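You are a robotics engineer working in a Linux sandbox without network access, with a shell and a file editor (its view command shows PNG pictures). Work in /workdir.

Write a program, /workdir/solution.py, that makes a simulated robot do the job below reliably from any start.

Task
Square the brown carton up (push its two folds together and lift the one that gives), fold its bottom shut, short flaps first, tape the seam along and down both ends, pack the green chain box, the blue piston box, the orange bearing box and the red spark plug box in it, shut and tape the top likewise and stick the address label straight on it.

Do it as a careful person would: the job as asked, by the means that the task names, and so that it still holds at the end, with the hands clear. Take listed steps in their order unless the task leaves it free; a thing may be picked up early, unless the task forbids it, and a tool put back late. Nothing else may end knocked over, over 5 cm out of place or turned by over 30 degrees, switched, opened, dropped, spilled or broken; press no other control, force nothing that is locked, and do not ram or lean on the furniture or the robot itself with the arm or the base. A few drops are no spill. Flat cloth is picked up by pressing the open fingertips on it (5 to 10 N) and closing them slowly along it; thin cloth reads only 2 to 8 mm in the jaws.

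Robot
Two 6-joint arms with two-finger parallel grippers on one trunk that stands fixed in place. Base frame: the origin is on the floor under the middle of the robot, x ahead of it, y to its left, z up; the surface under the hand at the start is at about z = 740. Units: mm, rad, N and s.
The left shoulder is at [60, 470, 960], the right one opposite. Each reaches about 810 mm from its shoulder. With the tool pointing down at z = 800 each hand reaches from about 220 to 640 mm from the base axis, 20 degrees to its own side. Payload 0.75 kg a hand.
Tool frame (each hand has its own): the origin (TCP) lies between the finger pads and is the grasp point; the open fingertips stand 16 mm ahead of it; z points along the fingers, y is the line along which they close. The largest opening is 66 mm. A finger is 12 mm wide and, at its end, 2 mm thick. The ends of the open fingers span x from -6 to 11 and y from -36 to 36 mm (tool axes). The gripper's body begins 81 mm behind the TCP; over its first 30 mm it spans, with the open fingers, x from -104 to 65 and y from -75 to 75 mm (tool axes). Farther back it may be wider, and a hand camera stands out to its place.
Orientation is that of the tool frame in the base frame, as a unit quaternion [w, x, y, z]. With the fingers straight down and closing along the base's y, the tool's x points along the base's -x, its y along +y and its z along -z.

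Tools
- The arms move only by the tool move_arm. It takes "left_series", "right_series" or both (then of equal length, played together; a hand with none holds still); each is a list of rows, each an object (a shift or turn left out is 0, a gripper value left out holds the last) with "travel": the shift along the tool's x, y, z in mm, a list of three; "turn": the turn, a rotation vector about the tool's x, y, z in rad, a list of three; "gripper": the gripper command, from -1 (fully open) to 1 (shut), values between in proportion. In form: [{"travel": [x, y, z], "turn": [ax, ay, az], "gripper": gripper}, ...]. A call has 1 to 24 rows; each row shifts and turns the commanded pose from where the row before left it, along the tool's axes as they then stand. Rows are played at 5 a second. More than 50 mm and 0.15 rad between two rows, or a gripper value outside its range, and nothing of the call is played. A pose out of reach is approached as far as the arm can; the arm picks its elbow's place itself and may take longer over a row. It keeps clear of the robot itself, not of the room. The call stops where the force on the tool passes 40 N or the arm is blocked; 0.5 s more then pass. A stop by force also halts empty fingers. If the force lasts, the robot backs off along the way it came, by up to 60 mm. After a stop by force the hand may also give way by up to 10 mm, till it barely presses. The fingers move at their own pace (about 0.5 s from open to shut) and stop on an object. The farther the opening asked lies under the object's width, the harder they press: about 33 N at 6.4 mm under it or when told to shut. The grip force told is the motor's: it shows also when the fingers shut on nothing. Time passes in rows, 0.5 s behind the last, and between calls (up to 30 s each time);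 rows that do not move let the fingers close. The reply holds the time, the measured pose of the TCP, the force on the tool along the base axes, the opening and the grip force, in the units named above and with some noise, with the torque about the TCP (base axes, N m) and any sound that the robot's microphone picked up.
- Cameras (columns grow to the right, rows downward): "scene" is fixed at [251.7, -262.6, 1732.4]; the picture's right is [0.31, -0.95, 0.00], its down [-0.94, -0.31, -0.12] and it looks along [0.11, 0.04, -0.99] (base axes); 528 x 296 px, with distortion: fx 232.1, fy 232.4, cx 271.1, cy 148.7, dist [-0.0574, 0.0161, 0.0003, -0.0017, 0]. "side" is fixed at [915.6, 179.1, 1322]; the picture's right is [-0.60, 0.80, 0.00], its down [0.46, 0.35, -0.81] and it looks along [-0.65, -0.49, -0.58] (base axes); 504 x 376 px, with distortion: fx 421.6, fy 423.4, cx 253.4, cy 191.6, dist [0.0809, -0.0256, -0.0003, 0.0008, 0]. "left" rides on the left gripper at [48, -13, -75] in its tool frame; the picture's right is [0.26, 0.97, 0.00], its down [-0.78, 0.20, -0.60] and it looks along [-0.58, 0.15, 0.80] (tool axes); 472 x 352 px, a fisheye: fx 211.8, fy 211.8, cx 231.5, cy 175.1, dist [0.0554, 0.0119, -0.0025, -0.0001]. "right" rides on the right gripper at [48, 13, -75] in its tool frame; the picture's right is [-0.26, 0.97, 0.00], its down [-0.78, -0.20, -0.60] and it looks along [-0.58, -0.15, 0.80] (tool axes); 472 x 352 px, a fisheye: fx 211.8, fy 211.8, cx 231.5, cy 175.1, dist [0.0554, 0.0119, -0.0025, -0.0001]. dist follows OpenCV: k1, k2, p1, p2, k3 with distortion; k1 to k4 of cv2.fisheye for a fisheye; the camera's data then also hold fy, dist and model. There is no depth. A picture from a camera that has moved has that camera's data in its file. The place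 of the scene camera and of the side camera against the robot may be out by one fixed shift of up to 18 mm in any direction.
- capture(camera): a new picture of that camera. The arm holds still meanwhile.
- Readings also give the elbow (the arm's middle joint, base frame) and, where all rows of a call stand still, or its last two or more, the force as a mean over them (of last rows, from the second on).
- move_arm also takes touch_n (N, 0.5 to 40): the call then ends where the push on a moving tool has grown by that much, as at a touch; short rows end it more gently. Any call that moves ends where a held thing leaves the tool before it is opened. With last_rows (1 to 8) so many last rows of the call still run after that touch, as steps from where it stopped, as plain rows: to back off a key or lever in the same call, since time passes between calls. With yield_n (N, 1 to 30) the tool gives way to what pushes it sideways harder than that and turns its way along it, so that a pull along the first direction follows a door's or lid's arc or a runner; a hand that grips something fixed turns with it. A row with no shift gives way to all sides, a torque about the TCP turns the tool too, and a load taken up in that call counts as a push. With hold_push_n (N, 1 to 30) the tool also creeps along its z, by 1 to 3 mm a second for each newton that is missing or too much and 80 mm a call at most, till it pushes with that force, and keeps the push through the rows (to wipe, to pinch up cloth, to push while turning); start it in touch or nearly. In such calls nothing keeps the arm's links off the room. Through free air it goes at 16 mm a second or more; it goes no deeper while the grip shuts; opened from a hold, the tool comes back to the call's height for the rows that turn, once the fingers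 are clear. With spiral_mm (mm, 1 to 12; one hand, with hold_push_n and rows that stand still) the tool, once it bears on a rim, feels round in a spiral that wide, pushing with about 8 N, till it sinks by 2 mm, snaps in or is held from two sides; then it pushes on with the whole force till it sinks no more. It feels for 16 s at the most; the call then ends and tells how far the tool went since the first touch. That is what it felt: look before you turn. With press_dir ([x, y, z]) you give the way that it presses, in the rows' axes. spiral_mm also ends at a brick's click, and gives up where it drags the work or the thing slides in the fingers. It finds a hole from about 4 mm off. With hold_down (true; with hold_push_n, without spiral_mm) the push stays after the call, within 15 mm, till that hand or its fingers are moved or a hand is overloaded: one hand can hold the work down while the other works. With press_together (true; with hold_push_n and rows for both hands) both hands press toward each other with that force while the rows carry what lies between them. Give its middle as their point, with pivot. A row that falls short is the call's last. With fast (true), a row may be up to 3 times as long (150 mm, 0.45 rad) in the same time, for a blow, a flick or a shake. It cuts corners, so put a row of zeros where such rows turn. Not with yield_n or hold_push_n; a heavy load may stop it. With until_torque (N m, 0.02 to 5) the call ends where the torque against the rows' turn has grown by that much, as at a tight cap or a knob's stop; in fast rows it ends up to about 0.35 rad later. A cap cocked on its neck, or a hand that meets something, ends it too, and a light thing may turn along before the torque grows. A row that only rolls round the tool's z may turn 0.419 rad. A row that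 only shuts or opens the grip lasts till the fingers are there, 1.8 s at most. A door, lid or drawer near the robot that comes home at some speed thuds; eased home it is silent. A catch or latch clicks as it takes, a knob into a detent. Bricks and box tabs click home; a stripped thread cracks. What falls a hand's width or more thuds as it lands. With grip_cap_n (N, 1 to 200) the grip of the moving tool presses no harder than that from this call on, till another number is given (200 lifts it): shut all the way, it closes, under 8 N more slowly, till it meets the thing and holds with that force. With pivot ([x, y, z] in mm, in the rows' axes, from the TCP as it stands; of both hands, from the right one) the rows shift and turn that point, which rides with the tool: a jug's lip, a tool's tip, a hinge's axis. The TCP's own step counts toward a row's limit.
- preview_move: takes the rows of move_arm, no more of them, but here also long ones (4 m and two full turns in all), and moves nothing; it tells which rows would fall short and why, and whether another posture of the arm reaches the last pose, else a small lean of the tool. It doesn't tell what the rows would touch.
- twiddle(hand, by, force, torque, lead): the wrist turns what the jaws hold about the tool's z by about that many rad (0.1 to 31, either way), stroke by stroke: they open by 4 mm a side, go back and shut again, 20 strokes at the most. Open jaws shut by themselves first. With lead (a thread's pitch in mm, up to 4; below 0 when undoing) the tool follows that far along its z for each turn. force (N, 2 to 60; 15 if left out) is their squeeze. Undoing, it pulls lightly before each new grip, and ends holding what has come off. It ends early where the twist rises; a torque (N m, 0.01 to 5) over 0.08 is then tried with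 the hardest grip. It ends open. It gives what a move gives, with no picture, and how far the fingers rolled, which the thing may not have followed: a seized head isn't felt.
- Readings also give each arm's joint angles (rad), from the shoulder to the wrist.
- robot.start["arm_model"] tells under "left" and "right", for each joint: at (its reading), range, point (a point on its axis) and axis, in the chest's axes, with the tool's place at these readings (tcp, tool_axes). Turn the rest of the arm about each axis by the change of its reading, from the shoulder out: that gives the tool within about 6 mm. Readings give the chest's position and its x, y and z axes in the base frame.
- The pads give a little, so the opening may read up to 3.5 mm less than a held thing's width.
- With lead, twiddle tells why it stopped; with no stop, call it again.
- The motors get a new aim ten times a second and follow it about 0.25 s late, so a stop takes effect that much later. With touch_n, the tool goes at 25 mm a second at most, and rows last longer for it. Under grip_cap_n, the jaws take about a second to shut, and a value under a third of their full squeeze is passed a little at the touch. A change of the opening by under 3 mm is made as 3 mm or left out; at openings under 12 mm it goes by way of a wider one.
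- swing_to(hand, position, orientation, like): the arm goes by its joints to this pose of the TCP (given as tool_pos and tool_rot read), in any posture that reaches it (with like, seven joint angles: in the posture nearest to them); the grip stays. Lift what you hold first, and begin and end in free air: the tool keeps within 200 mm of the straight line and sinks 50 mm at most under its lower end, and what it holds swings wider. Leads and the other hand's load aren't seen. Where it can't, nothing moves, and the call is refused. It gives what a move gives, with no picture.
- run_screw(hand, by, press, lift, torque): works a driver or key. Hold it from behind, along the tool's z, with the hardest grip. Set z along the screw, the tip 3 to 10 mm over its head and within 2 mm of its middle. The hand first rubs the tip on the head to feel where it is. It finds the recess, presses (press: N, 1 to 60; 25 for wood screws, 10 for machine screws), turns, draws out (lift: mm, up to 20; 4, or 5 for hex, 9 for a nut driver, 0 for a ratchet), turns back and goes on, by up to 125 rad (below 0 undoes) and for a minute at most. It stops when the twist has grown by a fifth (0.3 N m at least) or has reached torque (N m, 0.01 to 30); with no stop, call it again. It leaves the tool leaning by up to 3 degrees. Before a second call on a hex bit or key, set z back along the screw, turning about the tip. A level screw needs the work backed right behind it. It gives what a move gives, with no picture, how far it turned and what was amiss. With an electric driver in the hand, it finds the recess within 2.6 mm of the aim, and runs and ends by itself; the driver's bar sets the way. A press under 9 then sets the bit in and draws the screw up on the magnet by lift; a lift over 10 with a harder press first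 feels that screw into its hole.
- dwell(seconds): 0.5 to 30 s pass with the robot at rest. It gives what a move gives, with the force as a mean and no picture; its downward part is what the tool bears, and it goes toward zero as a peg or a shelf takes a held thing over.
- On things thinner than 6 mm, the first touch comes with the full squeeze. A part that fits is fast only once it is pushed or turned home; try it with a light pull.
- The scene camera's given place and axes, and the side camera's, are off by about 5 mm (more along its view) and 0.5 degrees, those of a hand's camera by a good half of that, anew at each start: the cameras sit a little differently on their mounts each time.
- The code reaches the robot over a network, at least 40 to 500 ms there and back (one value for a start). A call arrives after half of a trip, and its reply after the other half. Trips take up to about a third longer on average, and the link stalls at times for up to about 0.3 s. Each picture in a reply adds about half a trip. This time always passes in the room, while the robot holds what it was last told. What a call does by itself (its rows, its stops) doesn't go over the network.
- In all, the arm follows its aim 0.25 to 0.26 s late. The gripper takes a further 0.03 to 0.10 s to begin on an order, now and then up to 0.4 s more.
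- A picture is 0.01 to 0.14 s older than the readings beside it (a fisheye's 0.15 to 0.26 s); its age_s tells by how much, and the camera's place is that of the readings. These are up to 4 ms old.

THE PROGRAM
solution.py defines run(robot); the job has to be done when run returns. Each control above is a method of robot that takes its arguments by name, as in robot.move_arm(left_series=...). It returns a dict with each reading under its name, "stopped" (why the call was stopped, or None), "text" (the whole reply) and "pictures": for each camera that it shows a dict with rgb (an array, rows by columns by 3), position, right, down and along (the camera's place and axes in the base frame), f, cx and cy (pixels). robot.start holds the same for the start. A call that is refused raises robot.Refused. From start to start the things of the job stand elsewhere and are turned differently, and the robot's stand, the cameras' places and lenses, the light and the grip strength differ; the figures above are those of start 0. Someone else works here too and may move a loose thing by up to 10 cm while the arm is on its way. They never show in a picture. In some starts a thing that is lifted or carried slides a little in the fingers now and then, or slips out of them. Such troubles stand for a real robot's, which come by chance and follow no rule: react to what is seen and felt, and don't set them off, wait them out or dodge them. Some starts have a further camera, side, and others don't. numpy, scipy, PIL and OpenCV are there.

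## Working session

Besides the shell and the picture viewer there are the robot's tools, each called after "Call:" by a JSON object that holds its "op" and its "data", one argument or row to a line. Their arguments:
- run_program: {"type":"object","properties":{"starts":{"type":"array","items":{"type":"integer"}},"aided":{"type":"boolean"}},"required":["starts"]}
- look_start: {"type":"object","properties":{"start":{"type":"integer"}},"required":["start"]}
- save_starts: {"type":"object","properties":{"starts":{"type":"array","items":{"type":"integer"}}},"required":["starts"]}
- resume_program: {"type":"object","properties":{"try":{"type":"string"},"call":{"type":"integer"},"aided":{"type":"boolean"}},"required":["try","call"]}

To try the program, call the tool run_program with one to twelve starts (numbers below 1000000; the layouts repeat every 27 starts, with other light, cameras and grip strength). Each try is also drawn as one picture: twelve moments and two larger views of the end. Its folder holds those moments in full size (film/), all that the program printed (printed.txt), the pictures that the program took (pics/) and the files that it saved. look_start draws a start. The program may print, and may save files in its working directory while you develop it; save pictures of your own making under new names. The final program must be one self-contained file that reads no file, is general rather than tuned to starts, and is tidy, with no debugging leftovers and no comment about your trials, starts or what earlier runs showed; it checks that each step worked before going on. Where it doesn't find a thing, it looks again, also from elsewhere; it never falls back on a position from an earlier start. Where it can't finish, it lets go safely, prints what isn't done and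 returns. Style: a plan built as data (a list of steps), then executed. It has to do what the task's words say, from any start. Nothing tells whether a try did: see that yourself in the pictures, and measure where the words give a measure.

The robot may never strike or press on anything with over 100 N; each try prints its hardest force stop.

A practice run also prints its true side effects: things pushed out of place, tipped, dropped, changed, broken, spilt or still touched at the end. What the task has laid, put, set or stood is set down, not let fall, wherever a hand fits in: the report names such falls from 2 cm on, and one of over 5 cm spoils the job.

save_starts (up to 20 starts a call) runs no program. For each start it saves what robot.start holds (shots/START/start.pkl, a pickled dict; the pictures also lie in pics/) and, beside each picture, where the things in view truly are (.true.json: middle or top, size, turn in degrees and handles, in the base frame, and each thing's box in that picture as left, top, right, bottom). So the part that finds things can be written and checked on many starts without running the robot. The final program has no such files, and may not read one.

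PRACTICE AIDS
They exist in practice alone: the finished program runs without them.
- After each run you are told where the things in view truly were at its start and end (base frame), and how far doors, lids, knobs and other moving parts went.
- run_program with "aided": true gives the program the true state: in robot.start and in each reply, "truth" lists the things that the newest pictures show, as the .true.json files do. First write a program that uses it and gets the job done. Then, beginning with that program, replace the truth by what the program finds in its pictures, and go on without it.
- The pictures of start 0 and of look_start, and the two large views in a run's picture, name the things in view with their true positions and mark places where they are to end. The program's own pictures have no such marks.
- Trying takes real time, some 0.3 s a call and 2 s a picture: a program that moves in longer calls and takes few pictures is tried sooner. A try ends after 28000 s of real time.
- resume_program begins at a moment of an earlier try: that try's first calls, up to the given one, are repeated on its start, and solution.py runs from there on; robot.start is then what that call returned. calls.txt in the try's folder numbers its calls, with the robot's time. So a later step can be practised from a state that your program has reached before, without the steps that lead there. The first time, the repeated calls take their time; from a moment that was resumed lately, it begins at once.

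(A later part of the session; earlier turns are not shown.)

```bash
cd /workdir; sed -n 1,175p dev/src/3_view.py
```

```text
# ---------------------------------------------------------------- pictures

def camera_pose(picture):
    R = np.column_stack([picture["right"], picture["down"], picture["along"]])
    return pose(picture["position"], Rotation.from_matrix(R).as_matrix())


def sample(image, pixels):
    """The image's values at any array of pixel places; zero outside it."""
    flat = np.asarray(pixels, np.float32).reshape(-1, 2)
    padded = np.pad(flat, ((0, -len(flat) % 512), (0, 0))).reshape(-1, 512, 2)
    values = cv2.remap(image, padded, None, cv2.INTER_LINEAR).reshape(padded.shape[0] * 512, -1)
    return values[:len(flat)].reshape(pixels.shape[:-1] + image.shape[2:])


def disc(radius):
    return cv2.getStructuringElement(cv2.MORPH_ELLIPSE, (2 * radius + 1, 2 * radius + 1))


def ramp(value, zero, one):
    return np.clip((value - zero) / (one - zero), 0, 1)


def level_grid(x, y, z, step):
    """The points of a level plane, x along the rows and y along the columns."""
    xs, ys = np.arange(*x, step), np.arange(*y, step)
    return np.stack(np.broadcast_arrays(xs[:, None], ys[None, :], float(z)), -1)


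# What a pixel looks like, from the logs of its red and blue shares and its brightness against the table's.
LOOKS = {
    "foreign": lambda r, b, v: ramp(np.hypot(r, b), 0.05, 0.25),
    "green": lambda r, b, v: ramp(r, -0.24, -0.4) * ramp(b, 0.33, 0.24),
    "blue": lambda r, b, v: ramp(r, -0.26, -0.4) * ramp(b, 0.34, 0.46),
    "orange": lambda r, b, v: ramp(b, -0.04, -0.2),
    "red": lambda r, b, v: ramp(r, 0.1, 0.6) * ramp(b, -0.05, 0.08),
    "white": lambda r, b, v: ramp(np.hypot(r + 0.21, b - 0.3), 0.2, 0.1) * ramp(v, -0.2, 0.4),
    "grey": lambda r, b, v: ramp(np.hypot(r + 0.23, b - 0.35), 0.22, 0.12) * ramp(v, 0.15, -0.15),
    "ink": lambda r, b, v: ramp(cv2.morphologyEx(v, cv2.MORPH_BLACKHAT, disc(5)), 0.08, 0.5)
    * ramp(cv2.dilate(np.hypot(r, b), disc(4)), 0.3, 0.18),
    "crack": lambda r, b, v: ramp(cv2.morphologyEx(v, cv2.MORPH_BLACKHAT, disc(4)), 0, 0.5),
    "shade": lambda r, b, v: 3 * np.dstack([r, b, v]),
}


FAINT = 0.1  # the step, per pixel, of an edge that counts half


class View:
    """A picture from a hand's fisheye camera. Its pose follows the arm's calibration."""

    def __init__(self, picture, arm, other):
        self.arm, self.reading = arm, arm.reading
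        self.focal = np.array([picture["f"], picture["fy"]])
        self.centre = np.array([picture["cx"], picture["cy"]])
        self.lens = np.array(picture["dist"])
        logs = np.log(cv2.GaussianBlur(np.asarray(picture["rgb"], np.float32), (0, 0), 0.7) + 8)
        self.tones = np.dstack([logs[..., 0] - logs[..., 1], logs[..., 2] - logs[..., 1], logs.mean(2)])
        self.hiding = np.vstack([other.balls(other.reading + other.zero), moved(arm.at, arm.load.balls)])
        self.known = {}
        self.update()

    def update(self):
        """Works out the camera's pose, and which pixels show the room rather than the robot."""
        self.pose = self.arm.forward(self.reading + self.arm.zero) @ self.arm.mount
        self.eye = self.pose[:3, 3]
        free = np.pad(~self.arm.blind[3:-3, 3:-3], 3).astype(np.uint8)
        for ball in self.hiding:
            radius = (ball[3] + 6) / norm(ball[:3] - self.eye) * self.focal[0]
            cv2.circle(free, tuple(int(c) for c in self.project(ball[:3]).clip(-999, 999)), int(radius), 0, -1)
        self.free = free * np.uint8(255)

    def looks(self, kind):
            channels = [np.ascontiguousarray(c) for c in np.moveaxis(self.tones - self.arm.table_tones, 2, 0)]
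            self.known[kind] = LOOKS[kind](*channels).astype(np.float32)
        return self.known[kind]

    def ridges(self, kind, blur):
        """How much more edge there is at each pixel than round it: the xx, xy and yy parts of that tensor."""
        if (kind, blur) not in self.known:
            image, free = self.looks(kind), np.dstack([self.free == 255] * 3).astype(np.float32)
            x, y = (np.atleast_3d(cv2.Sobel(image, -1, *order)) / 8 for order in ((1, 0), (0, 1)))
            tensor = np.dstack([(x * x).sum(2), 2 * (x * y).sum(2), (y * y).sum(2)])
            tensor *= free / (tensor[..., :1] + tensor[..., 2:] + FAINT ** 2)
            near, wide = (cv2.GaussianBlur(tensor, (0, 0), s) / (cv2.GaussianBlur(free, (0, 0), s) + 1e-3)
                          for s in (blur, 3 * blur + 1))
            self.known[kind, blur] = (near - wide) * free
        return self.known[kind, blur]

    def shows(self, pixels):
        return sample(self.free, pixels) == 255

    def project(self, points):
        Q = (points - self.eye) @ self.pose[:3, :3]
        r = np.hypot(Q[..., 0], Q[..., 1]) + 1e-9
        angle = np.minimum(np.arctan2(r, Q[..., 2]), 1.9)
        return Q[..., :2] * (angle * self.stretch(angle) / r)[..., None] * self.focal + self.centre

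    def stretch(self, angle):
        k, a = self.lens, angle * angle
        return 1 + a * (k[0] + a * (k[1] + a * (k[2] + a * k[3])))

    def rays(self, pixels):
        """The directions of pixels, in the camera's frame."""
        m = (pixels - self.centre) / self.focal
        angle = r = norm(m) + 1e-9
        for _ in range(12):
            angle = r / self.stretch(angle)
        return np.concatenate([m * (np.sin(angle) / r)[..., None], np.cos(angle)[..., None]], -1)


def learn_camera(arm, views):
    """Learns which pixels the open hand covers, and the table's colour as this camera gives it."""
    views = [view for view in views if view.arm is arm]
    dark = [(view.tones[..., 2] < 4.55) & (norm(view.tones[..., :2]) < 0.25) for view in views]
    hand = cv2.morphologyEx(np.all(dark, 0).astype(np.uint8), cv2.MORPH_CLOSE, disc(4))
    arm.blind = cv2.dilate(cv2.morphologyEx(hand, cv2.MORPH_OPEN, disc(1)), disc(3)) > 0
    tones = []
    for view in views:
        view.update()
        pixels = view.project(level_grid((370, 560), (-600, 300), TABLE, 8))
        tones.append(sample(view.tones, pixels)[view.shows(pixels)])
    arm.table_tones = np.median(np.vstack(tones), 0)


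def from_above(views, kinds, grid):
    """How much each point of a grid looks like each kind; near views count most, unseen points not at all."""
    totals, weights = dict.fromkeys(kinds, 0), 0.01
    for view in views:
        pixels = view.project(grid)
        weight = view.shows(pixels) * (300 / norm(grid - view.eye)) ** 5
        weights = weights + weight
        for kind in totals:
            totals[kind] = totals[kind] + weight * sample(view.looks(kind), pixels)
    return {kind: (total / weights).astype(np.float32) for kind, total in totals.items()}


def spot(views, zones, height, x, y, turns, step=2.5, taken=()):
    """Where on the table a pattern fits best, and how well. A zone is (kind, weight, x range, y range)."""
    size = int(max(np.hypot(np.abs(xs).max(), np.abs(ys).max()) for _, _, xs, ys in zones) / step) + 1
    border = np.array([-size, size]) * step
    grid = level_grid(x + border, y + border, TABLE + height, step)
    maps = from_above(views, [zone[0] for zone in zones], grid)
    grid = grid[size:-size, size:-size]
    barred = gaps(np.dstack([grid, np.zeros(grid.shape[:2])]), taken) < 5
    offsets = level_grid(border + [0, step / 2], border + [0, step / 2], 0, step)
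    best = -np.inf, None
    for turn in turns:
        local, kernels = offsets @ rz(turn), dict.fromkeys(maps, 0)
        for kind, weight, *ranges in zones:
            inside = np.prod([ramp(np.minimum(local[..., i] - low, high - local[..., i]), -step / 2, step / 2)
                              for i, (low, high) in enumerate(ranges)], 0)
            kernels[kind] = kernels[kind] + weight * inside / inside.sum()
        score = sum(cv2.filter2D(maps[kind], -1, kernel.astype(np.float32)) for kind, kernel in kernels.items())
        score = score[size:-size, size:-size] - 9 * barred
        if score.max() > best[0]:
            best = score.max(), pose(grid.reshape(-1, 3)[score.argmax()] - height * Z, rz(turn))
    return best


def edges(solids, step=6):
    """Points along the edges of the solids, and the edges' directions. Card has no thickness here."""
    points, directions = [], []
    for T, half in solids:
        half = np.where(half < 2.5, 0, half)
        for axis in np.flatnonzero(half):
            along, count = np.eye(3)[axis], int(2 * half[axis] / step) + 1
            line = np.outer(np.linspace(-1, 1, count + 2)[1:-1] * half[axis], along)
            for corner in {tuple(half * signs * (1 - along) + 0.0) for signs in product((-1, 1), repeat=3)}:
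                points.append(apply(T, line + corner))
                directions.append(np.tile(T[:3, axis], (count, 1)))
    points, directions = np.vstack(points), np.vstack(directions)
    first = np.unique(np.round(points / 3), axis=0, return_index=True)[1]
    return points[first], directions[first]
```

```bash
cd /workdir; ls; ls dev dev/src; wc -l dev/src/*; cat dev/build; free -m
```

```text
dev
pics
runs
shots
solution.py
start0
v
dev:
__pycache__
bot.py
build
c48.pkl
cal.pkl
cal.py
dry.py
dry2.py
ed.py
exp_flip.py
give.py
harness.py
ident.py
ident2.py
l
lay.pkl
lay.py
lib.py
loc.py
map.py
mklay.py
mkloc.py
off.py
py
ref.pkl
ref.py
s
src
sum
survey_test.py
t
t1.py
t2.py
t3.py
t4.py
t5.py
t6.py
t7.py
t8.py
tapes
tloc.py
truecam.pkl
truecam.py
util.py
vis.py

dev/src:
1_geometry.py
2_arm.py
3_view.py
4_things.py
5_carton.py
6_room.py
7_steps.py
8_plan.py
   167 dev/src/1_geometry.py
   247 dev/src/2_arm.py
   319 dev/src/3_view.py
   141 dev/src/4_things.py
   137 dev/src/5_carton.py
   266 dev/src/6_room.py
   913 dev/src/7_steps.py
    83 dev/src/8_plan.py
  2273 total
#!/bin/bash
# build [dev settings...] ; "build final" leaves the harness out
cd /workdir
if [ "$1" == final ]; then cat dev/src/*.py | grep -v -E "self.score=|tape_cover|print\('  " > solution.py
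else cat dev/src/*.py dev/harness.py > solution.py; for a in "$@"; do echo "$a" >> solution.py; done; [ -f dev/patch.py ] && cat dev/patch.py >> solution.py; fi
python -m pyflakes solution.py 2>/dev/null | head; python -c "import ast;ast.parse(open('/workdir/solution.py').read())"; wc -l solution.py
               total        used        free      shared  buff/cache   available
Mem:            3984         367        3169          13         679        3616
Swap:              0           0           0
```

```bash
cd /workdir; cat dev/src/7_steps.py | sed -n '1,330p'
```

```text
# ---------------------------------------------------------------- steps: finding things and handling boxes

def level(T):
    """The pose on the table that lies under this one."""
    return on_table(*T[:2, 3], bearing(T[:3, 0]))


def station_at(edge):
    """Where the carton is to stand so that both arms reach it, if the table's front edge lies so far off."""
    beyond = max(0, edge - 292)
    return on_table(385 + beyond, -110 + 0.35 * beyond, 150 - 0.14 * beyond)


def survey(bench):
    """Calibrates both arms on pictures of the table, and finds everything on it."""
    views = bench.sweep()
    for arm in bench.arms:
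        learn_camera(arm, views)
    calibration = Calibration(bench.arms, views)
    calibration.refine((12, 6, 3, 1.5))
    for thing in bench.loose:
        thing.find(views, taken=bench.taken(thing))
    calibration.refine((3, 2, 1.5, 1), [thing.solids()[0] for thing in bench.loose[1:] if thing.pose is not None])
    for arm in bench.arms:
        arm.aim = arm.reading + arm.zero
    bench.edge = table_edge(views)
    bench.spots = table_spots(views, bench.edge)
    if not bench.leaflet.find(views):
        bench.leaflet.pose = on_table(bench.edge + 390, -140, 0)
    lost = [t for t in bench.loose if t.pose is None or not t.find(views, 15, bench.taken(t))]
    if lost:
        views = bench.sweep(50)
        for thing in lost:
            require(thing.find(views, taken=bench.taken(thing)), "the %s is not to be seen" % thing.name)
    bench.station = station_at(bench.edge)


def approach(bench, arm, thing, hold, distance):
    """Brings the open hand before a thing and makes sure of its place. hold() is the tool's pose in its frame."""
    for _ in range(4):
        grasp = hold()
        bench.travel({arm: back(thing.pose @ grasp, distance)}, OPEN)
        if bench.confirm(thing, [bench.rig.look(arm)]):
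            return grasp
    raise Trouble("the %s does not stay in its place" % thing.name)


def holds(box, tilt, offset=0):
    """The ways to take a box from above, in its frame; its middle lies by the offset along the tool's x."""
    height = box.parts[0][1][2]
    for turn, sense in product(range(0, 360, box.period), (1, -1) if tilt else (1,)):
        toward = heading(turn)
        yield tip((max(5, height - 26) + tilt / 10) * Z - offset * toward, leaning(toward, tilt), x=sense * toward)


def width_of(box):
    return 2 * box.parts[0][1][1]


def jaws_for(box):
    return min(OPEN, width_of(box) + 22)


def room_to_take(bench, arm, box, T):
    """How much room an arm has to take a box, or to leave it, with its tool at T."""
    way = [back(T, distance) for distance in (105, 0, 35, 70)] + [shift(T, 45 * Z)]
    room = ease(arm, way, bench.solids(box), jaws_for(box), Load())
    if room < 0:
        return room
    fingers = gaps(arm.balls(arm.solve(T), jaws_for(box))[:TIPS], bench.solids(box)[1:]).min()
    return min(room, 3 * fingers + 6)


def room_above(box, T, solids):
    """How much room a box has at T, and on its way up from there."""
    return gaps(np.vstack([filling(box.solids(shift(T, rise * Z)), 14) for rise in (0, 45, 90, 130)]), solids).min()


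def pick(bench, arm, box, hold):
    """Takes a box off the table."""
    grasp = approach(bench, arm, box, hold, 105)
    T = box.pose @ grasp
    bench.move({arm: back(T, 45)}, {arm: jaws_for(box)}, step=20, settle=0)
    bench.move({arm: T}, step=9)
    bench.grip({arm: 0})
    if not any(abs(arm.width - size) < 5 for size in BOXES[box.name] if size > width_of(box) - 20):
        bench.fallen = box
        raise Trouble("the hand did not get the %s by its sides" % box.name)
    bench.held[arm], arm.load = box, Load(filling(box.solids(inverse(grasp)), 14))
    box.grasp = shift(grasp, np.clip(arm.miss[2], -3, 6) * Z)
    exits = [shift(back(T, 15), 45 * Z + 20 * aside) for aside in (NONE, X, Y, -X, -Y)]
    exits = [T for T in exits if arm.solve(T) is not None] or [T]
    bench.move({arm: max(exits, key=lambda T: min(gaps(arm.balls(arm.solve(T)), bench.solids()[1:]).min(), 14))})
    require(arm.width > 14, "the %s slipped out of the hand" % box.name)


def release(bench, arm, opening):
    if arm.miss[2] > 14:
        bench.slide({arm: (arm.miss[2] - 4) * Z})
    bench.grip({arm: opening})
    arm.load = Load()
    bench.held.pop(arm, None)


def relay(bench, box, near, suits):
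    """Moves a box, with whichever hand can, to the spot nearest to a point where it suits."""
    def placing(takes):
        solids = bench.solids(box)[1:]
        spots = bench.spots[gaps(np.pad(bench.spots + 15 * Z, ((0, 0), (0, 1))), solids) > width_of(box) / 2 + 14]
        for spot in spots[np.argsort(norm(spots - near))]:
            for (arm, hold), swing in product(takes, (0, -30, 30, -70, 70)):
                lean = bearing(-hold[:3, 2] if hold[2, 2] > -0.99 else hold[:3, 0])
                place = on_table(*spot[:2], bearing(arm.shoulder - spot) + swing - lean)
                if (room_above(box, place, solids) > 16
                        and room_to_take(bench, arm, box, place @ hold) > 12 and suits(place)):
                    return arm, hold, place

    def plan(takes):
        rooms = [99 if box in bench.held.values() else room_to_take(bench, arm, box, box.pose @ hold)
                 for arm, hold in takes]
        for low, high in ((14, 999), (7, 14), (0, 7)):
            fitting = [take for take, room in zip(takes, rooms) if low < room <= high]
            found = fitting and placing(fitting)
            if found:
                return found
        raise Trouble("there is no place for the " + box.name)

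    if box not in bench.held.values():
        options = [(arm, hold) for tilt in (0, 20, 32, 42, 52) for arm in bench.arms for hold in holds(box, tilt)]
        taker = plan(options)[0]
        pick(bench, taker, box, lambda: plan([option for option in options if option[0] is taker])[1])
    arm, hold, place = plan([(arm, box.grasp) for arm in bench.held])
    bench.travel({arm: shift(place @ hold, 45 * Z)})
    bench.move({arm: place @ hold}, step=9)
    require(arm.width > 14, "the %s slipped out of the hand" % box.name)
    box.pose = level(arm.at @ inverse(hold))
    release(bench, arm, jaws_for(box))
    bench.move({arm: back(arm.goal, 70)}, step=18, settle=0)


def first_stand(bench):
    """Where the carton is stood up: the frame at the left end of its front wall."""
    return on_table(bench.station[0, 3] - 60, bench.station[1, 3] + 65, -90)


def clear_station(bench):
    """Moves boxes aside that lie where the carton is to be squared up or to stand."""
    zones = [solid(bench.station, (-LONG / 2, -SHORT / 2, -50), (LONG / 2, SHORT / 2, 99)),
             solid(first_stand(bench), (0, 0, -50), (310, SHORT, 99))]

    def room(box, T):
        return gaps(filling(box.solids(T), 8), zones).min()
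    boxes = list(bench.boxes.values())
    in_way = [box for box in boxes if room(box, box.pose) < 12]
    others = [box for box in boxes if box not in in_way]
    course = drag_course(bench, in_way, others)
    in_way += [box for box in others if obstructs(bench, course[-1], box)]
    zones += [bench.flat.solids(T)[0] for T in course]
    for box in sorted(in_way, key=lambda box: -box.place[1]):
        relay(bench, box, box.place + 60 * Y - 30 * X,
              lambda T: room(box, T) > 20 and not obstructs(bench, course[-1], box, T))


# ---------------------------------------------------------------- steps: squaring the carton up

def at_fold(flat, side, x, z, tilt, force=0, down=0):
    """Open fingertips against a fold of the flat carton; side is 1 for the fold that gives and -1 for the other."""
    outward = side * flat[:3, 0]
    T = tip(apply(flat, (x, 0, z)), leaning(outward, tilt), x=outward)
    return Aim(shift(T, 4 * T[:3, 0]), -force * outward - down * Z)


def beside(flat, z, down=0):
    """Both hands a little way off the folds."""
    return [at_fold(flat, side, 70 + side * 182, z, 20, down=down) for side in (-1, 1)]


def squeezing(flat, sinks=(0, 0)):
    """The legs of both hands' ways: to the folds, push, lift the one that gives, swing it up, and let it back."""
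    def leg(z, tilt, x, height, force):
        return (at_fold(flat, -1, -100, z + sinks[0], tilt, force, force / 8),
                at_fold(flat, 1, x, height + sinks[1], 20, force))

    def arc(angle, tilt, force):
        return leg(2 + tilt / 12, tilt, 100 + 140 * cos(angle), 140 * sin(angle) - 4, force)
    return [[leg(3, 20, 240, 8, 0)], [leg(3, 20, 240, 8, 19)],
            [leg(3, 20, 240, 21, 19), leg(3, 20, 237, 40, 19), arc(22, 20, 18), arc(30, 20, 15), arc(40, 20, 12)],
            [arc(50, 32, 7), arc(60, 45, 5), arc(75, 45, 5), arc(90, 45, 5)],
            [leg(6, 45, 150, 135, 0), leg(6, 45, 190, 135, 0)]]


def hooking(flat, shear=39):
    """The right hand's way under the upper bottom flap of the lying carton, and on up with it."""
    def hand(y, z, slope):
        T = pose((140 * cos(shear) + 5, y, z), axes(Y * cos(slope) - Z * sin(slope), x=X))
        return flat @ T
    top = 140 * sin(shear) + 2
    hook = [hand(-126, top + 50, 50), hand(-126, top + 13, 50), hand(-96, top + 14, 50)]
    return hook, [hand(-76, top + 42, 50), hand(-55, top + 72, 50)], [hand(-30, 262, 50), hand(-10, 272, 90)]


def workable(bench, flat, solids):
    """The least room that the hands have for squaring the carton and standing it up, if it lies so."""
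    middle, near = apply(flat, (70, 0, 0))[0], apply(flat, [(-110, 0, 0), (250, 0, 0)])[:, 0].min()
    if min(middle - 60, near - 42) < bench.edge:
        return -99
    legs = sum(squeezing(flat), [beside(flat, 3)])
    rates = [lambda: ease(bench.left, [legs[i][0] for i in (0, 2, -1)], solids, OPEN, Load()),
             lambda: ease(bench.right, [legs[i][1] for i in (0, 2, 4, 11)], solids, OPEN, Load()),
             lambda: ease(bench.right, sum(hooking(flat), []), solids, OPEN, Load()) + 4,
             lambda: gaps(filling(bench.flat.solids(flat), 20), solids[1:]).min() + 4,
             lambda: min(gaps(arm.balls(arm.solve(aim.pose), OPEN)[:TIPS], solids[1:]).min()
                         for arm, aim in zip(bench.arms, legs[0]))]
    least = 99
    for rate in rates:
        least = min(least, rate())
        if least < 0:
            break
    return least


def obstructs(bench, flat, box, T=None):
    """Whether a box would be in the way of the hands that square the carton up."""
    return workable(bench, flat, FIXTURES + box.solids(T)) < min(13, workable(bench, flat, FIXTURES))


def drag_course(bench, gone=(), movable=()):
    """The cheapest course on which to drag the flat carton to where it can be worked on. Moving a box costs, too."""
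    start, outline = bench.flat.pose, filling(bench.flat.solids(pose()), 20)
    outline = outline[(np.abs(outline[:, :2] - (70, 0)) > (160, 110)).any(1)]
    middle, solids = apply(start, (70, 0, 0)), bench.solids(bench.flat, *gone)[1:]

    def askew(node):
        return max(0, abs(wrap(bench.flat.turn + 8 * node[2] + 88)) - 20)
    queue, done, fixed = [(0, (0, 0, 0), 0, [])], set(), bench.solids(bench.flat, *gone, *movable)
    while queue and len(done) < 9000:
        cost, node, _, course = heapq.heappop(queue)
        if not node:
            return course
        if node in done:
            continue
        done.add(node)
        T = shift(about(middle, rz(8 * node[2])) @ start, (20 * node[0], 20 * node[1], 0))
        room = -99 if askew(node) else workable(bench, T, fixed)
        if room >= 4:
            extra = 120 * sum(obstructs(bench, T, box) for box in movable) + 20 * max(0, 13 - room)
            heapq.heappush(queue, (cost + extra, (), len(done), course + [T]))
        cost += 8 * max(0, 8 - gaps(moved(T, outline), solids).min()) - 2.5 * askew(node)
        for step in product((-1, 0, 1), repeat=3):
            following = tuple(np.add(node, step))
            if following not in done:
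                entry = cost + 20 * norm(np.array(step)) + 2.5 * askew(following), following, len(done), course + [T]
                heapq.heappush(queue, entry)
    raise Trouble("there is no place to square the carton up")


def find_flat(bench):
    views = bench.observe(apply(bench.flat.pose, (70, 0, 0)), bench.arms[::-1], 200)
    if not bench.flat.find(views, 130):
        bench.search(bench.flat)


def position_carton(bench):
    """Drags the flat carton under two fingertips until both hands can get at its folds."""
    arm, flat = bench.right, bench.flat
    for enough in (6, 3, 2, 1, 0):
        find_flat(bench)
        if workable(bench, flat.pose, bench.solids(flat)) > enough:
            return
        course, solids = drag_course(bench), bench.solids(flat)
        presses = [tip((100, 0, 8), leaning(toward, tilt), x=sense * toward)
                   for tilt in (0, 15, 30) for toward in (X, -Y, -X, Y) for sense in (1, -1)]
        press = best(presses, lambda P: ease(arm, [T @ P for T in course], solids, OPEN), what="drag the carton")
        bench.travel({arm: shift(course[0] @ press, 35 * Z), bench.left: bench.resting(bench.left)}, OPEN)
        bench.move({arm: [course[0] @ press, Aim(course[0] @ press, -8 * Z)]})
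        bench.move({arm: [Aim(T @ press, -8 * Z) for T in course]}, step=9, turn=0.06)
        bench.move({arm: Aim(shift(arm.goal, -arm.miss * [1, 1, 0]), -8 * Z)})
        flat.pose = level(arm.at @ inverse(press))
        bench.slide({arm: 50 * Z})
    raise Trouble("the carton did not come to lie within reach")


def square_up(bench):
    """Pushes the two folds together and lifts the one that gives, which must be met at half its height."""
    left, right = bench.arms
    flat = bench.flat.pose

    def follow(leg, step):
        bench.move(dict(zip(bench.arms, map(list, zip(*leg)))), step=step)
        return (right.miss - left.miss) @ flat[:3, 0]
    bench.travel(dict(zip(bench.arms, beside(flat, 40))), OPEN)
    follow([beside(flat, 0, 4)], 8)
    wanted = right.at[2, 3] + (3, 4.5, 2, 3)[bench.retry % 4]
    sinks = [np.clip(arm.miss[2] - 4.5, -7, 7) for arm in bench.arms]
    for _ in range(5):
        follow(squeezing(flat, sinks)[0], 5)
        if right.at[2, 3] > wanted - 0.7:
            break
        sinks[1] += min(wanted - right.at[2, 3], 2.5)
    _, push, lift, swing, let_back = squeezing(flat, sinks)
    require(follow(push, 5) > -22, "the fingertips slid over a fold")
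    if follow(lift, 6) > 10:
        follow(lift[::-1] + push, 9)
        raise Trouble("the carton rose without opening")
    follow(swing, 9)
    follow(let_back, 9)
    bench.slide({left: 60 * Z - 40 * flat[:3, 0], right: 50 * Z + 30 * flat[:3, 0]}, step=20, settle=0)
    bench.loose.remove(bench.flat)
    try:
        bench.locate(*[lying(flat, shear) for shear in (39, 35, 43, 30, 48, 4)])
        require(bench.carton.shear > 20, "the carton is still flat")
    except Trouble:
        bench.loose.append(bench.flat)
        bench.carton = None
        raise


def stand_up(bench):
    """Lifts the lying carton by a bottom flap and stands it on its top flaps."""
    arm, carton = bench.right, bench.carton
    if carton.stands:
        return
    flat = carton.pose @ inverse(lying(pose(), carton.shear).pose)
    hook, rise, lift = hooking(flat, carton.shear)
    bench.travel({arm: shift(hook[0], 15 * Z), bench.left: bench.resting(bench.left)}, OPEN)
    bench.move({arm: hook + rise}, step=13)
    bench.grip({arm: 0})
    bench.move({arm: lift[0]}, step=16)
    require(1 < arm.width < 5, "the hand did not get the flap")
    across = SHORT * heading(carton.shear)
```

```bash
cd /workdir; cat dev/src/7_steps.py | sed -n '330,640p'
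```

```text
    across = SHORT * heading(carton.shear)
    T = first_stand(bench) @ pose((LONG / 2 + 4, 0, 222) + across, axes(-Z, x=X))
    bench.coming = Carton(first_stand(bench) @ pose(LONG / 2 * X + across / 2), carton.shear + 3)
    bench.move({arm: [lift[1], shift(T, 50 * Z), shift(T, 15 * Z)]}, step=20)
    bench.move({arm: shift(T, -4 * Z)}, step=6)
    require(1 < arm.width < 5, "the flap slipped out of the hand")
    release(bench, arm, 40)
    bench.slide({arm: 70 * Z}, step=18, settle=0)
    bench.locate(bench.coming)


def overfold_walls(bench):
    """Holds the long flaps, and bends the carton past square so that its creases stay square."""
    left, right = bench.arms
    carton = bench.carton
    corner = carton.pose @ pose(-LONG / 2 * X - SHORT / 2 * heading(carton.shear))

    def hands(shear, rise):
        points = [(45, 0, 0), (LONG - 45, 0, 0) + SHORT * heading(shear)]
        return {arm: corner @ pose(point + (224 + rise) * Z, axes(leaning(side * X, 35), x=-side * X))
                for arm, point, side in zip(bench.arms, np.array(points), (-1, 1))}

    def course(*stages):
        return {arm: [hands(*stage)[arm] for stage in stages] for arm in bench.arms}
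    bench.travel(hands(carton.shear, 60), 44)
    bench.move(hands(carton.shear, 0))
    bench.grip({left: 0, right: 0})
    require(all(1 < arm.width < 6 for arm in bench.arms), "the hands did not get the flaps")
    bench.coming = Carton(corner @ pose((LONG / 2, SHORT / 2, 0)), 85)
    bench.move(course((carton.shear, 50), *[(shear, 50) for shear in (60, 75, 90, 105, 120, 135, 151)]), step=18)
    require(all(1 < arm.width < 6 for arm in bench.arms), "a flap slipped out of the hand")
    bench.move(course(*[(shear, 50) for shear in (140, 125, 110, 90)], (90, 0)), step=16)
    bench.grip({left: 30, right: 30})
    bench.slide({left: 55 * Z, right: 55 * Z}, step=18, settle=0)
    bench.locate(bench.coming)
    require(bench.carton.shear > 75, "the carton sprang back")


def carry_to_station(bench):
    """Takes the open carton by a long flap and sets it at the work place, unless it stands there."""
    arm, carton = bench.right, bench.carton.facing(bench.station[:3, 0])
    target, lift = replace(carton, pose=bench.station), 20 if carton.rim == ON_FLAPS else 3
    far, turn = apart(carton.pose, target.pose)
    if max(far / 15, turn / 0.1) < 1 + bench.retry or min(carton.long) > 80:
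        return

    def course(i, sense):
        grasp = pose(R=rx(-carton.flaps[i])) @ pose(51 * Z, axes(-Z, x=sense * X))
        start, end = carton.hinges()[i] @ grasp, target.hinges()[i] @ grasp
        carrying = [shift(between(start, end, k), lift * Z) for k in (0, 0.5, 1)]
        return [back(start, 60), start, *carrying, end, back(end, 65)]
    way = best([course(i, sense) for i in (2, 0) for sense in (-1, 1)],
               lambda way: ease(arm, way, bench.solids(bench.carton)), what="carry the carton")
    bench.travel({arm: way[0], bench.left: bench.resting(bench.left)}, 40)
    bench.move({arm: way[1]})
    bench.grip({arm: 0})
    require(1 < arm.width < 6, "the hand did not get the flap")
    bench.move({arm: way[2:-1]}, step=14)
    bench.grip({arm: 30})
    bench.move({arm: way[-1]}, step=18, settle=0)
    bench.locate(target)


# ---------------------------------------------------------------- steps: folding flaps

# A stroke folds the long or the short flaps. Shut fingers push with their edge; open jaws straddle the flap and
# push with a pad, which does not slide on the card. The hands lean outward, swung by an angle each. The rows
# give the flap's angle, the fingertip's distance from the hinge and from the flap's outer face, the tilts of the
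# left and the right hand, and the force on the flap.
Stroke = namedtuple("Stroke", "long jaws swings start fold leave")
SPREADING = Stroke(True, 0, (32, 0), (0, 100, -40, 42, 20, 0),
                   [(0, 50, -36, 40, 20, 0), (-20, 52, -18, 38, 20, -3), (-40, 52, -8, 32, 20, -5),
                    (-60, 52, -4, 30, 20, -7), (-78, 52, -2, 30, 20, -7)],
                   [(-60, 52, -4, 30, 20, 0), (-40, 52, -8, 32, 20, 0), (-20, 55, -22, 38, 20, 0),
                    (0, 100, -20, 42, 20, 0)])
CREASING = Stroke(False, 32, (0, -45), (0, 100, 22, 30, 27, 0),
                  [(0, 64, 22, 30, 27, 0), (0, 54, 6, 30, 27, 0), (15, 54, 3, 30, 27, 4), (35, 54, 3, 30, 27, 4),
                   (60, 54, 3, 30, 27, 4), (78, 54, 3, 30, 27, 4)],
                  [(45, 54, 8, 30, 27, 0), (15, 70, 10, 30, 27, 0), (0, 100, 14, 30, 27, 0)])
TUCKING = Stroke(False, 0, (0, -55), (0, 100, 14, 30, 27, 0),
                 [(25, 56, 14, 30, 36, 0), (50, 54, 6, 25, 32, 2), (75, 50, 4, 20, 19, 6), (100, 46, 2, 15, 6, 6),
                  (120, 46, 2, 12, 0, 6), (140, 48, 2, 10, 0, 7), (165, 48, 2, 5, 0, 9)],
                 [(140, 48, 6, 10, 0, 0), (120, 46, 6, 12, 0, 0), (100, 46, 6, 15, 0, 0), (75, 50, 8, 20, 12, 0),
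                  (20, 110, 0, 25, 20, 0)])
SHUTTING = Stroke(True, -44, (45, 45), (-37, 105, 15, 50, 50, 0),
                  [(-37, 54, 15, 50, 50, 0), (-35, 54, 3, 50, 50, 0), (-20, 54, 3, 50, 50, 2), (0, 55, 3, 50, 50, 3),
                   (25, 55, 3, 50, 50, 5), (50, 54, 3, 50, 50, 6), (70, 51, 3, 50, 50, 8), (90, 47, 2, 50, 50, 9)],
                  [(60, 50, 8, 50, 50, 0), (35, 54, 14, 50, 50, 0), (10, 100, 14, 50, 50, 0)])


def fold(bench, stroke):
    """Folds two opposite flaps at once, one with each hand, so that their forces cancel."""
    hinges = bench.carton.hinges()[0 if stroke.long else 1::2]

    def aim(i, angle, reach, gap, left_tilt, right_tilt, force):
        flap, inward = hinges[i] @ pose(R=rx(-angle)), hinges[i][:3, 1]
        facing = {"y": np.sign(stroke.jaws) * inward} if stroke.jaws else {"x": inward}
        fingers = (leaning(rz(stroke.swings[i]) @ -inward, (left_tilt, right_tilt)[i] + more)
                   for more in (0, 3, 6, 10, 15, 20))
        poses = (tip(apply(flap, (0, -gap, reach)), z, **facing) @ pose(stroke.jaws / 2 * Y) for z in fingers)
        return Aim(best(poses, lambda T: ease(bench.arms[i], T, FIXTURES), 8, "fold the flaps"), force * flap[:3, 1])

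    def ways(rows):
        return {arm: [aim(i, *row) for row in rows] for i, arm in enumerate(bench.arms)}
    bench.travel(ways([stroke.start]), abs(stroke.jaws))
    bench.move(ways(stroke.fold), step=11)
    if stroke is TUCKING:  # the soft arms fall short of the last row by unequal amounts
        bench.move({arm: Aim(shift(arm.goal, -0.7 * arm.miss * [1, 1, 0]), arm.push) for arm in bench.arms})
    bench.move(ways(stroke.leave), step=16, settle=0)


def spread_long_flaps(bench):
    carton = bench.carton
    if max(carton.long) > -26:
        fold(bench, SPREADING)
        bench.locate(carton.folded(long=-42), carton)
    require(max(bench.carton.long) < -20, "the long flaps did not stay open")


def fold_short_flaps(bench):
    carton = replace(bench.carton, shear=88)
    if min(carton.short) < 40:
        fold(bench, CREASING)
    fold(bench, TUCKING)
    bench.locate(carton.folded(short=89), carton)
    require(bench.carton.shear > 76, "the carton went out of square")
    require(min(bench.carton.short) > 76, "the short flaps did not stay down")


def fold_long_flaps(bench):
    carton = replace(bench.carton, shear=90)
    start, *rows = [(max(angle, min(*carton.long, 10)), *rest) for angle, *rest in (SHUTTING.start, *SHUTTING.fold)]
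    fold(bench, SHUTTING._replace(start=start, fold=rows))
    bench.locate(carton.folded(long=47), carton)
    require(min(bench.carton.long) > 30, "the long flaps did not fold over")


# ---------------------------------------------------------------- steps: taping

GUN_GRASP = pose((-52, -18, 29), axes(-Z, x=X))
GUN_HANGING = pose((-65.4, -20.3, 25.3), ry(-50) @ axes(-Z, x=X))  # the tool, once the handle rests on the palm
ROLLER = np.array([141.5, -50.5, 29])

# The roller's course: its place along the seam and over the rim, the gun's slope, and the push along and upward.
HOVER = [(-128, 28, -12, 0, 0)]
FAR_END = [[(-135, -33, -12, 0, 0), (-116, -33, -12, 0, 0), (-96, -29, -12, 6, 1)], [(-96, 8, -12, 6, 2)]]
FAR_CORNER = [(-100, 24, -12, 4, 2), (-106, 40, -12, 0, 1), (-96, 40, -10, 0, 0)]
SEAM = [(-96, 19, -10, 0, -7), (-58, 18, -3, 2, -7), (-18, 18, 0, 2, -7), (25, 18, 0, 2, -7)]
NEAR_CORNER = [[(55, 18, 10, 1, -7), (86, 18, 25, 0, -7)], [(86, 17, 50, 0, -7), (86, 16, 72, 0, -8)],
               [(110, 16, 74, 0, -7)]]
NEAR_END = [[(128, 12, 76, 0, 0), (128, 2, 76, 0, 0)], [(118, 1, 76, 0, 0), (106, 2, 76, -5, 0)],
            [(105, -12, 76, -6, 0), (105, -29, 74, -6, 0)]]
CUTTING = [[(110, -30, 55, -5, 0), (116, -32, 35, -4, 0), (130, -32, 25, 0, 0)],
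           [(170, -20, 25, 0, 0), (185, 70, 20, 0, 0)]]
SKEW = -3.5  # the roller meets the near end with its edge on the holding hand's side, so as not to turn the carton


def take_gun(bench):
    """Lifts the gun in a light grip, so that it swings nose down until its handle rests on the palm."""
    arm, gun = bench.right, bench.gun

    def room(grasp):
        return ease(arm, [back(gun.pose @ grasp, distance) for distance in (280, 130, 0)], FIXTURES, OPEN)
    grasps = [GUN_GRASP @ pose(R=rz(twist)) for twist in (0, -4, 4, -8, 8, -12, 12)]
    grasp = approach(bench, arm, gun, lambda: best(grasps, room, 7, "take the tape gun"), 130)
    T = gun.pose @ grasp
    bench.move({arm: [back(T, 50), T]}, step=14)
    bench.grip({arm: 0}, grip_cap_n=12)
    require(17 < arm.width < 26, "the hand did not get the tape gun")
    bench.gun_place = gun.pose if bench.gun_place is None else bench.gun_place
    held = inverse(GUN_HANGING)
    bench.held[arm] = gun
    arm.load = Load(filling(gun.solids(held)), 3.5, apply(held, (20, -5, 29)), apply(held, ROLLER))
    bench.slide({arm: 280 * Z}, step=15, settle=3)
    bench.grip({arm: 0}, grip_cap_n=200)
    require(17 < arm.width < 26, "the tape gun slipped out of the hand")


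def rolling(arm, carton, rows):
    """The aims of the hand that holds the gun, for rows of the roller's course."""
    aims = []
    for x, z, slope, along, upward in rows:
        R = axes(carton.across, x=-Z * cos(slope) - carton.along * sin(slope)) @ GUN_HANGING[:3, :3]
        aims.append(Aim(pose(carton.point(x, 0, z) - R @ arm.load.nose, R), along * carton.along + upward * Z))
    return aims


def roll_pressing(bench, track, leg):
    """Rolls a leg of the seam. If the hand sinks, the roller sits higher than was thought, and goes again lower."""
    arm = bench.right
    for rows in (leg[-1:], leg, leg, leg):
        bench.move({arm: rolling(arm, track, rows)}, step=8)
        if arm.miss[2] > -7.5:
            return
        arm.load = arm.load._replace(nose=arm.load.nose - (arm.miss[2] + 3) * arm.at[2, :3])
    raise Trouble("the roller does not come to press on the seam")


def seam_in(view, carton):
    """The shut carton, shifted and turned onto the seam that a view from its end shows, bare or under tape."""
    poses = [carton.pose @ pose(y * Y, rz(turn)) for y, turn in product(np.arange(-16, 17), np.arange(-9, 9.5, 0.5))]

    def along(kind, y):
        line = [(x, y, carton.rim + 6) for x in range(-70, 96, 5)]
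        return sample(view.looks(kind), view.project(np.array([apply(T, line) for T in poses]))).mean(1)
    band = along("orange", -21) + along("orange", 21) - along("orange", -27) - along("orange", 27)
    return replace(carton, pose=poses[(along("crack", 0) + band / 2).argmax()])


def steer(bench):
    """The left hand's camera sees the seam and the roller: returns the track that brings the one over the other."""
    view, arm = bench.rig.look(bench.left), bench.right
    if apply(inverse(bench.carton.pose) @ arm.at, arm.load.nose)[0] < -75:
        bench.carton = seam_in(view, bench.carton)
    carton = bench.carton
    x, y, z = apply(inverse(carton.pose) @ arm.at, arm.load.nose)
    sides = np.arange(-70, 71)
    grid = apply(carton.pose, [[(x, side, z + rise) for side in sides] for rise in range(-4, 24, 2)])
    band = np.r_[-np.ones(12), np.ones(47), -np.ones(12)] / 47
    scores = np.convolve(sample(view.looks("orange"), view.project(grid)).mean(0), band, "same")
    print('      steer x%.0f z%.0f model %.0f seen %.0f k%.2f seam'%(x,z-carton.rim,y,sides[scores.argmax()],scores.max()),carton.pose[:2,3].round(1),round(bearing(carton.along),1))
    require(scores.max() > 0.25, "the tape gun's roller is not to be seen")
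    return replace(carton, pose=shift(carton.pose, (y - sides[scores.argmax()]) * carton.across))


def roll_down(bench, track):
    """Rolls round the near corner and down that end; again lower and aside if the tape is not heard to unreel."""
    arm, sounds = bench.right, bench.rig.sounds
    askew = np.degrees(apply(inverse(bench.carton.pose), track.pose[:3, 3])[1] / norm(arm.load.nose))
    for side, drop in ((0, 0), (0, 10), (10, 6), (-10, 6)):
        course = replace(track, pose=track.pose @ about((105, 0, 0), rz(SKEW - askew)) @ pose((0, side, -drop)))
        for leg in NEAR_END if drop else NEAR_CORNER + NEAR_END:
            sounds.clear()
            bench.move({arm: rolling(arm, course, leg)}, step=8)
        if "rip" in sounds:
            break
    for leg in CUTTING:
        bench.move({arm: rolling(arm, course, leg)}, step=12)


def tape_seam(bench):
    """Runs the tape up the far end, along the seam and down the near end, while the left hand holds the carton."""
    left, right = bench.arms
    carton, sounds = bench.carton, bench.rig.sounds

    def on_seam(x, z, force=0):
        return Aim(tip(carton.point(x, 0, z), leaning(carton.along, 42), x=carton.along), -force * Z)

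    def aside(toward):
        return [Aim(tip(carton.point(-30, y, z), leaning(toward, 50), x=-toward), -force * Z)
                for y, z, force in ((-80, 50, 0), (-50, 30, 0), (-50, 6, 0), (-50, 6, 18))]
    pressing = best([aside(rz(swing) @ -carton.across) for swing in (25, 32, 39, 46, 53)],
                    lambda way: ease(left, way, FIXTURES), what="hold the carton")
    bench.travel({left: on_seam(70, 90)}, OPEN)
    bench.move({left: [on_seam(70, 50), on_seam(70, 25, 10)]}, step=10, settle=0)
    bench.move({left: on_seam(70, 8, 18)}, {left: 50}, step=6)
    require(left.miss[2] < 12, "the long flaps did not go down")
    bench.carton = carton = carton.folded(90, 90)
    bench.travel({right: rolling(right, carton, HOVER)})
    bench.move({right: rolling(right, steer(bench), HOVER)})
    track = steer(bench)
    sounds.clear()
    for leg in FAR_END:
        bench.move({right: rolling(right, track, leg)}, step=8)
    require("rip" in sounds, "the tape did not take on the far end")
    bench.move({right: rolling(right, track, FAR_CORNER)}, step=8)
    track = steer(bench)
    for i in range(len(SEAM)):
        roll_pressing(bench, track, SEAM[:i + 1][-2:])
        track = steer(bench)
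    bench.move({left: on_seam(85, 35)}, step=10, settle=0)
    bench.slide({left: 20 * carton.along - 120 * carton.across}, grips={left: 0}, step=25, settle=0)
    bench.travel({left: pressing[0]}, 0)
    bench.move({left: pressing[1:]})
    roll_down(bench, track)
    bench.move({left: pressing[0]}, step=15, settle=0)
    bench.rest(left)


def return_gun(bench):
    arm, gun, home = bench.right, bench.gun, bench.gun_place

    def lowering(place):
        """The gun's nose meets the table first, and then its handle comes down."""
        return [shift(place @ about((140, 0, 0), ry(35 * (1 - k))) @ between(GUN_HANGING, GUN_GRASP, k),
                      3 * k * Z - 6 * place[:3, 0]) for k in np.linspace(0, 1, 5)]
    if arm not in bench.held:
        take_gun(bench)
    places = [home @ pose(R=rz(twist)) for twist in (0, -4, 4, -8, 8, -12, 12)]
    place = best(places, lambda T: ease(arm, lowering(T), FIXTURES, load=Load()), 7, "put the tape gun down")
    way = lowering(place)
    bench.travel({arm: shift(way[0], 110 * Z)})
    bench.move({arm: way[0]}, step=15)
    arm.load = arm.load._replace(weight=0)
    bench.move({arm: way[1:]})
    release(bench, arm, OPEN)
    gun.pose = place
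    bench.slide({arm: 130 * Z}, step=22)
    bench.confirm(gun, [bench.rig.look(arm)])
    far, turn = apart(home, gun.pose)
    require(far < 32 and turn < 0.4, "the tape gun does not lie where it was")


def inspect_tape(bench):
    """Looks at the carton from both ends, and makes sure that the tape runs along the seam and down the ends."""
    carton = bench.carton
    views = [view for arm, end in ((bench.right, -1), (bench.left, 1))
             for view in bench.observe(carton.point(end * 100, 0, 0), [arm], 150, bearing(end * carton.along))]
    bench.carton = carton = likeliest(views, [carton]).carton
    parts = {"the far end": ([(-104, z) for z in range(-28, -5, 3)], views[:1]),
             "the seam": ([(x, 6) for x in range(-92, 93, 4)], views),
```

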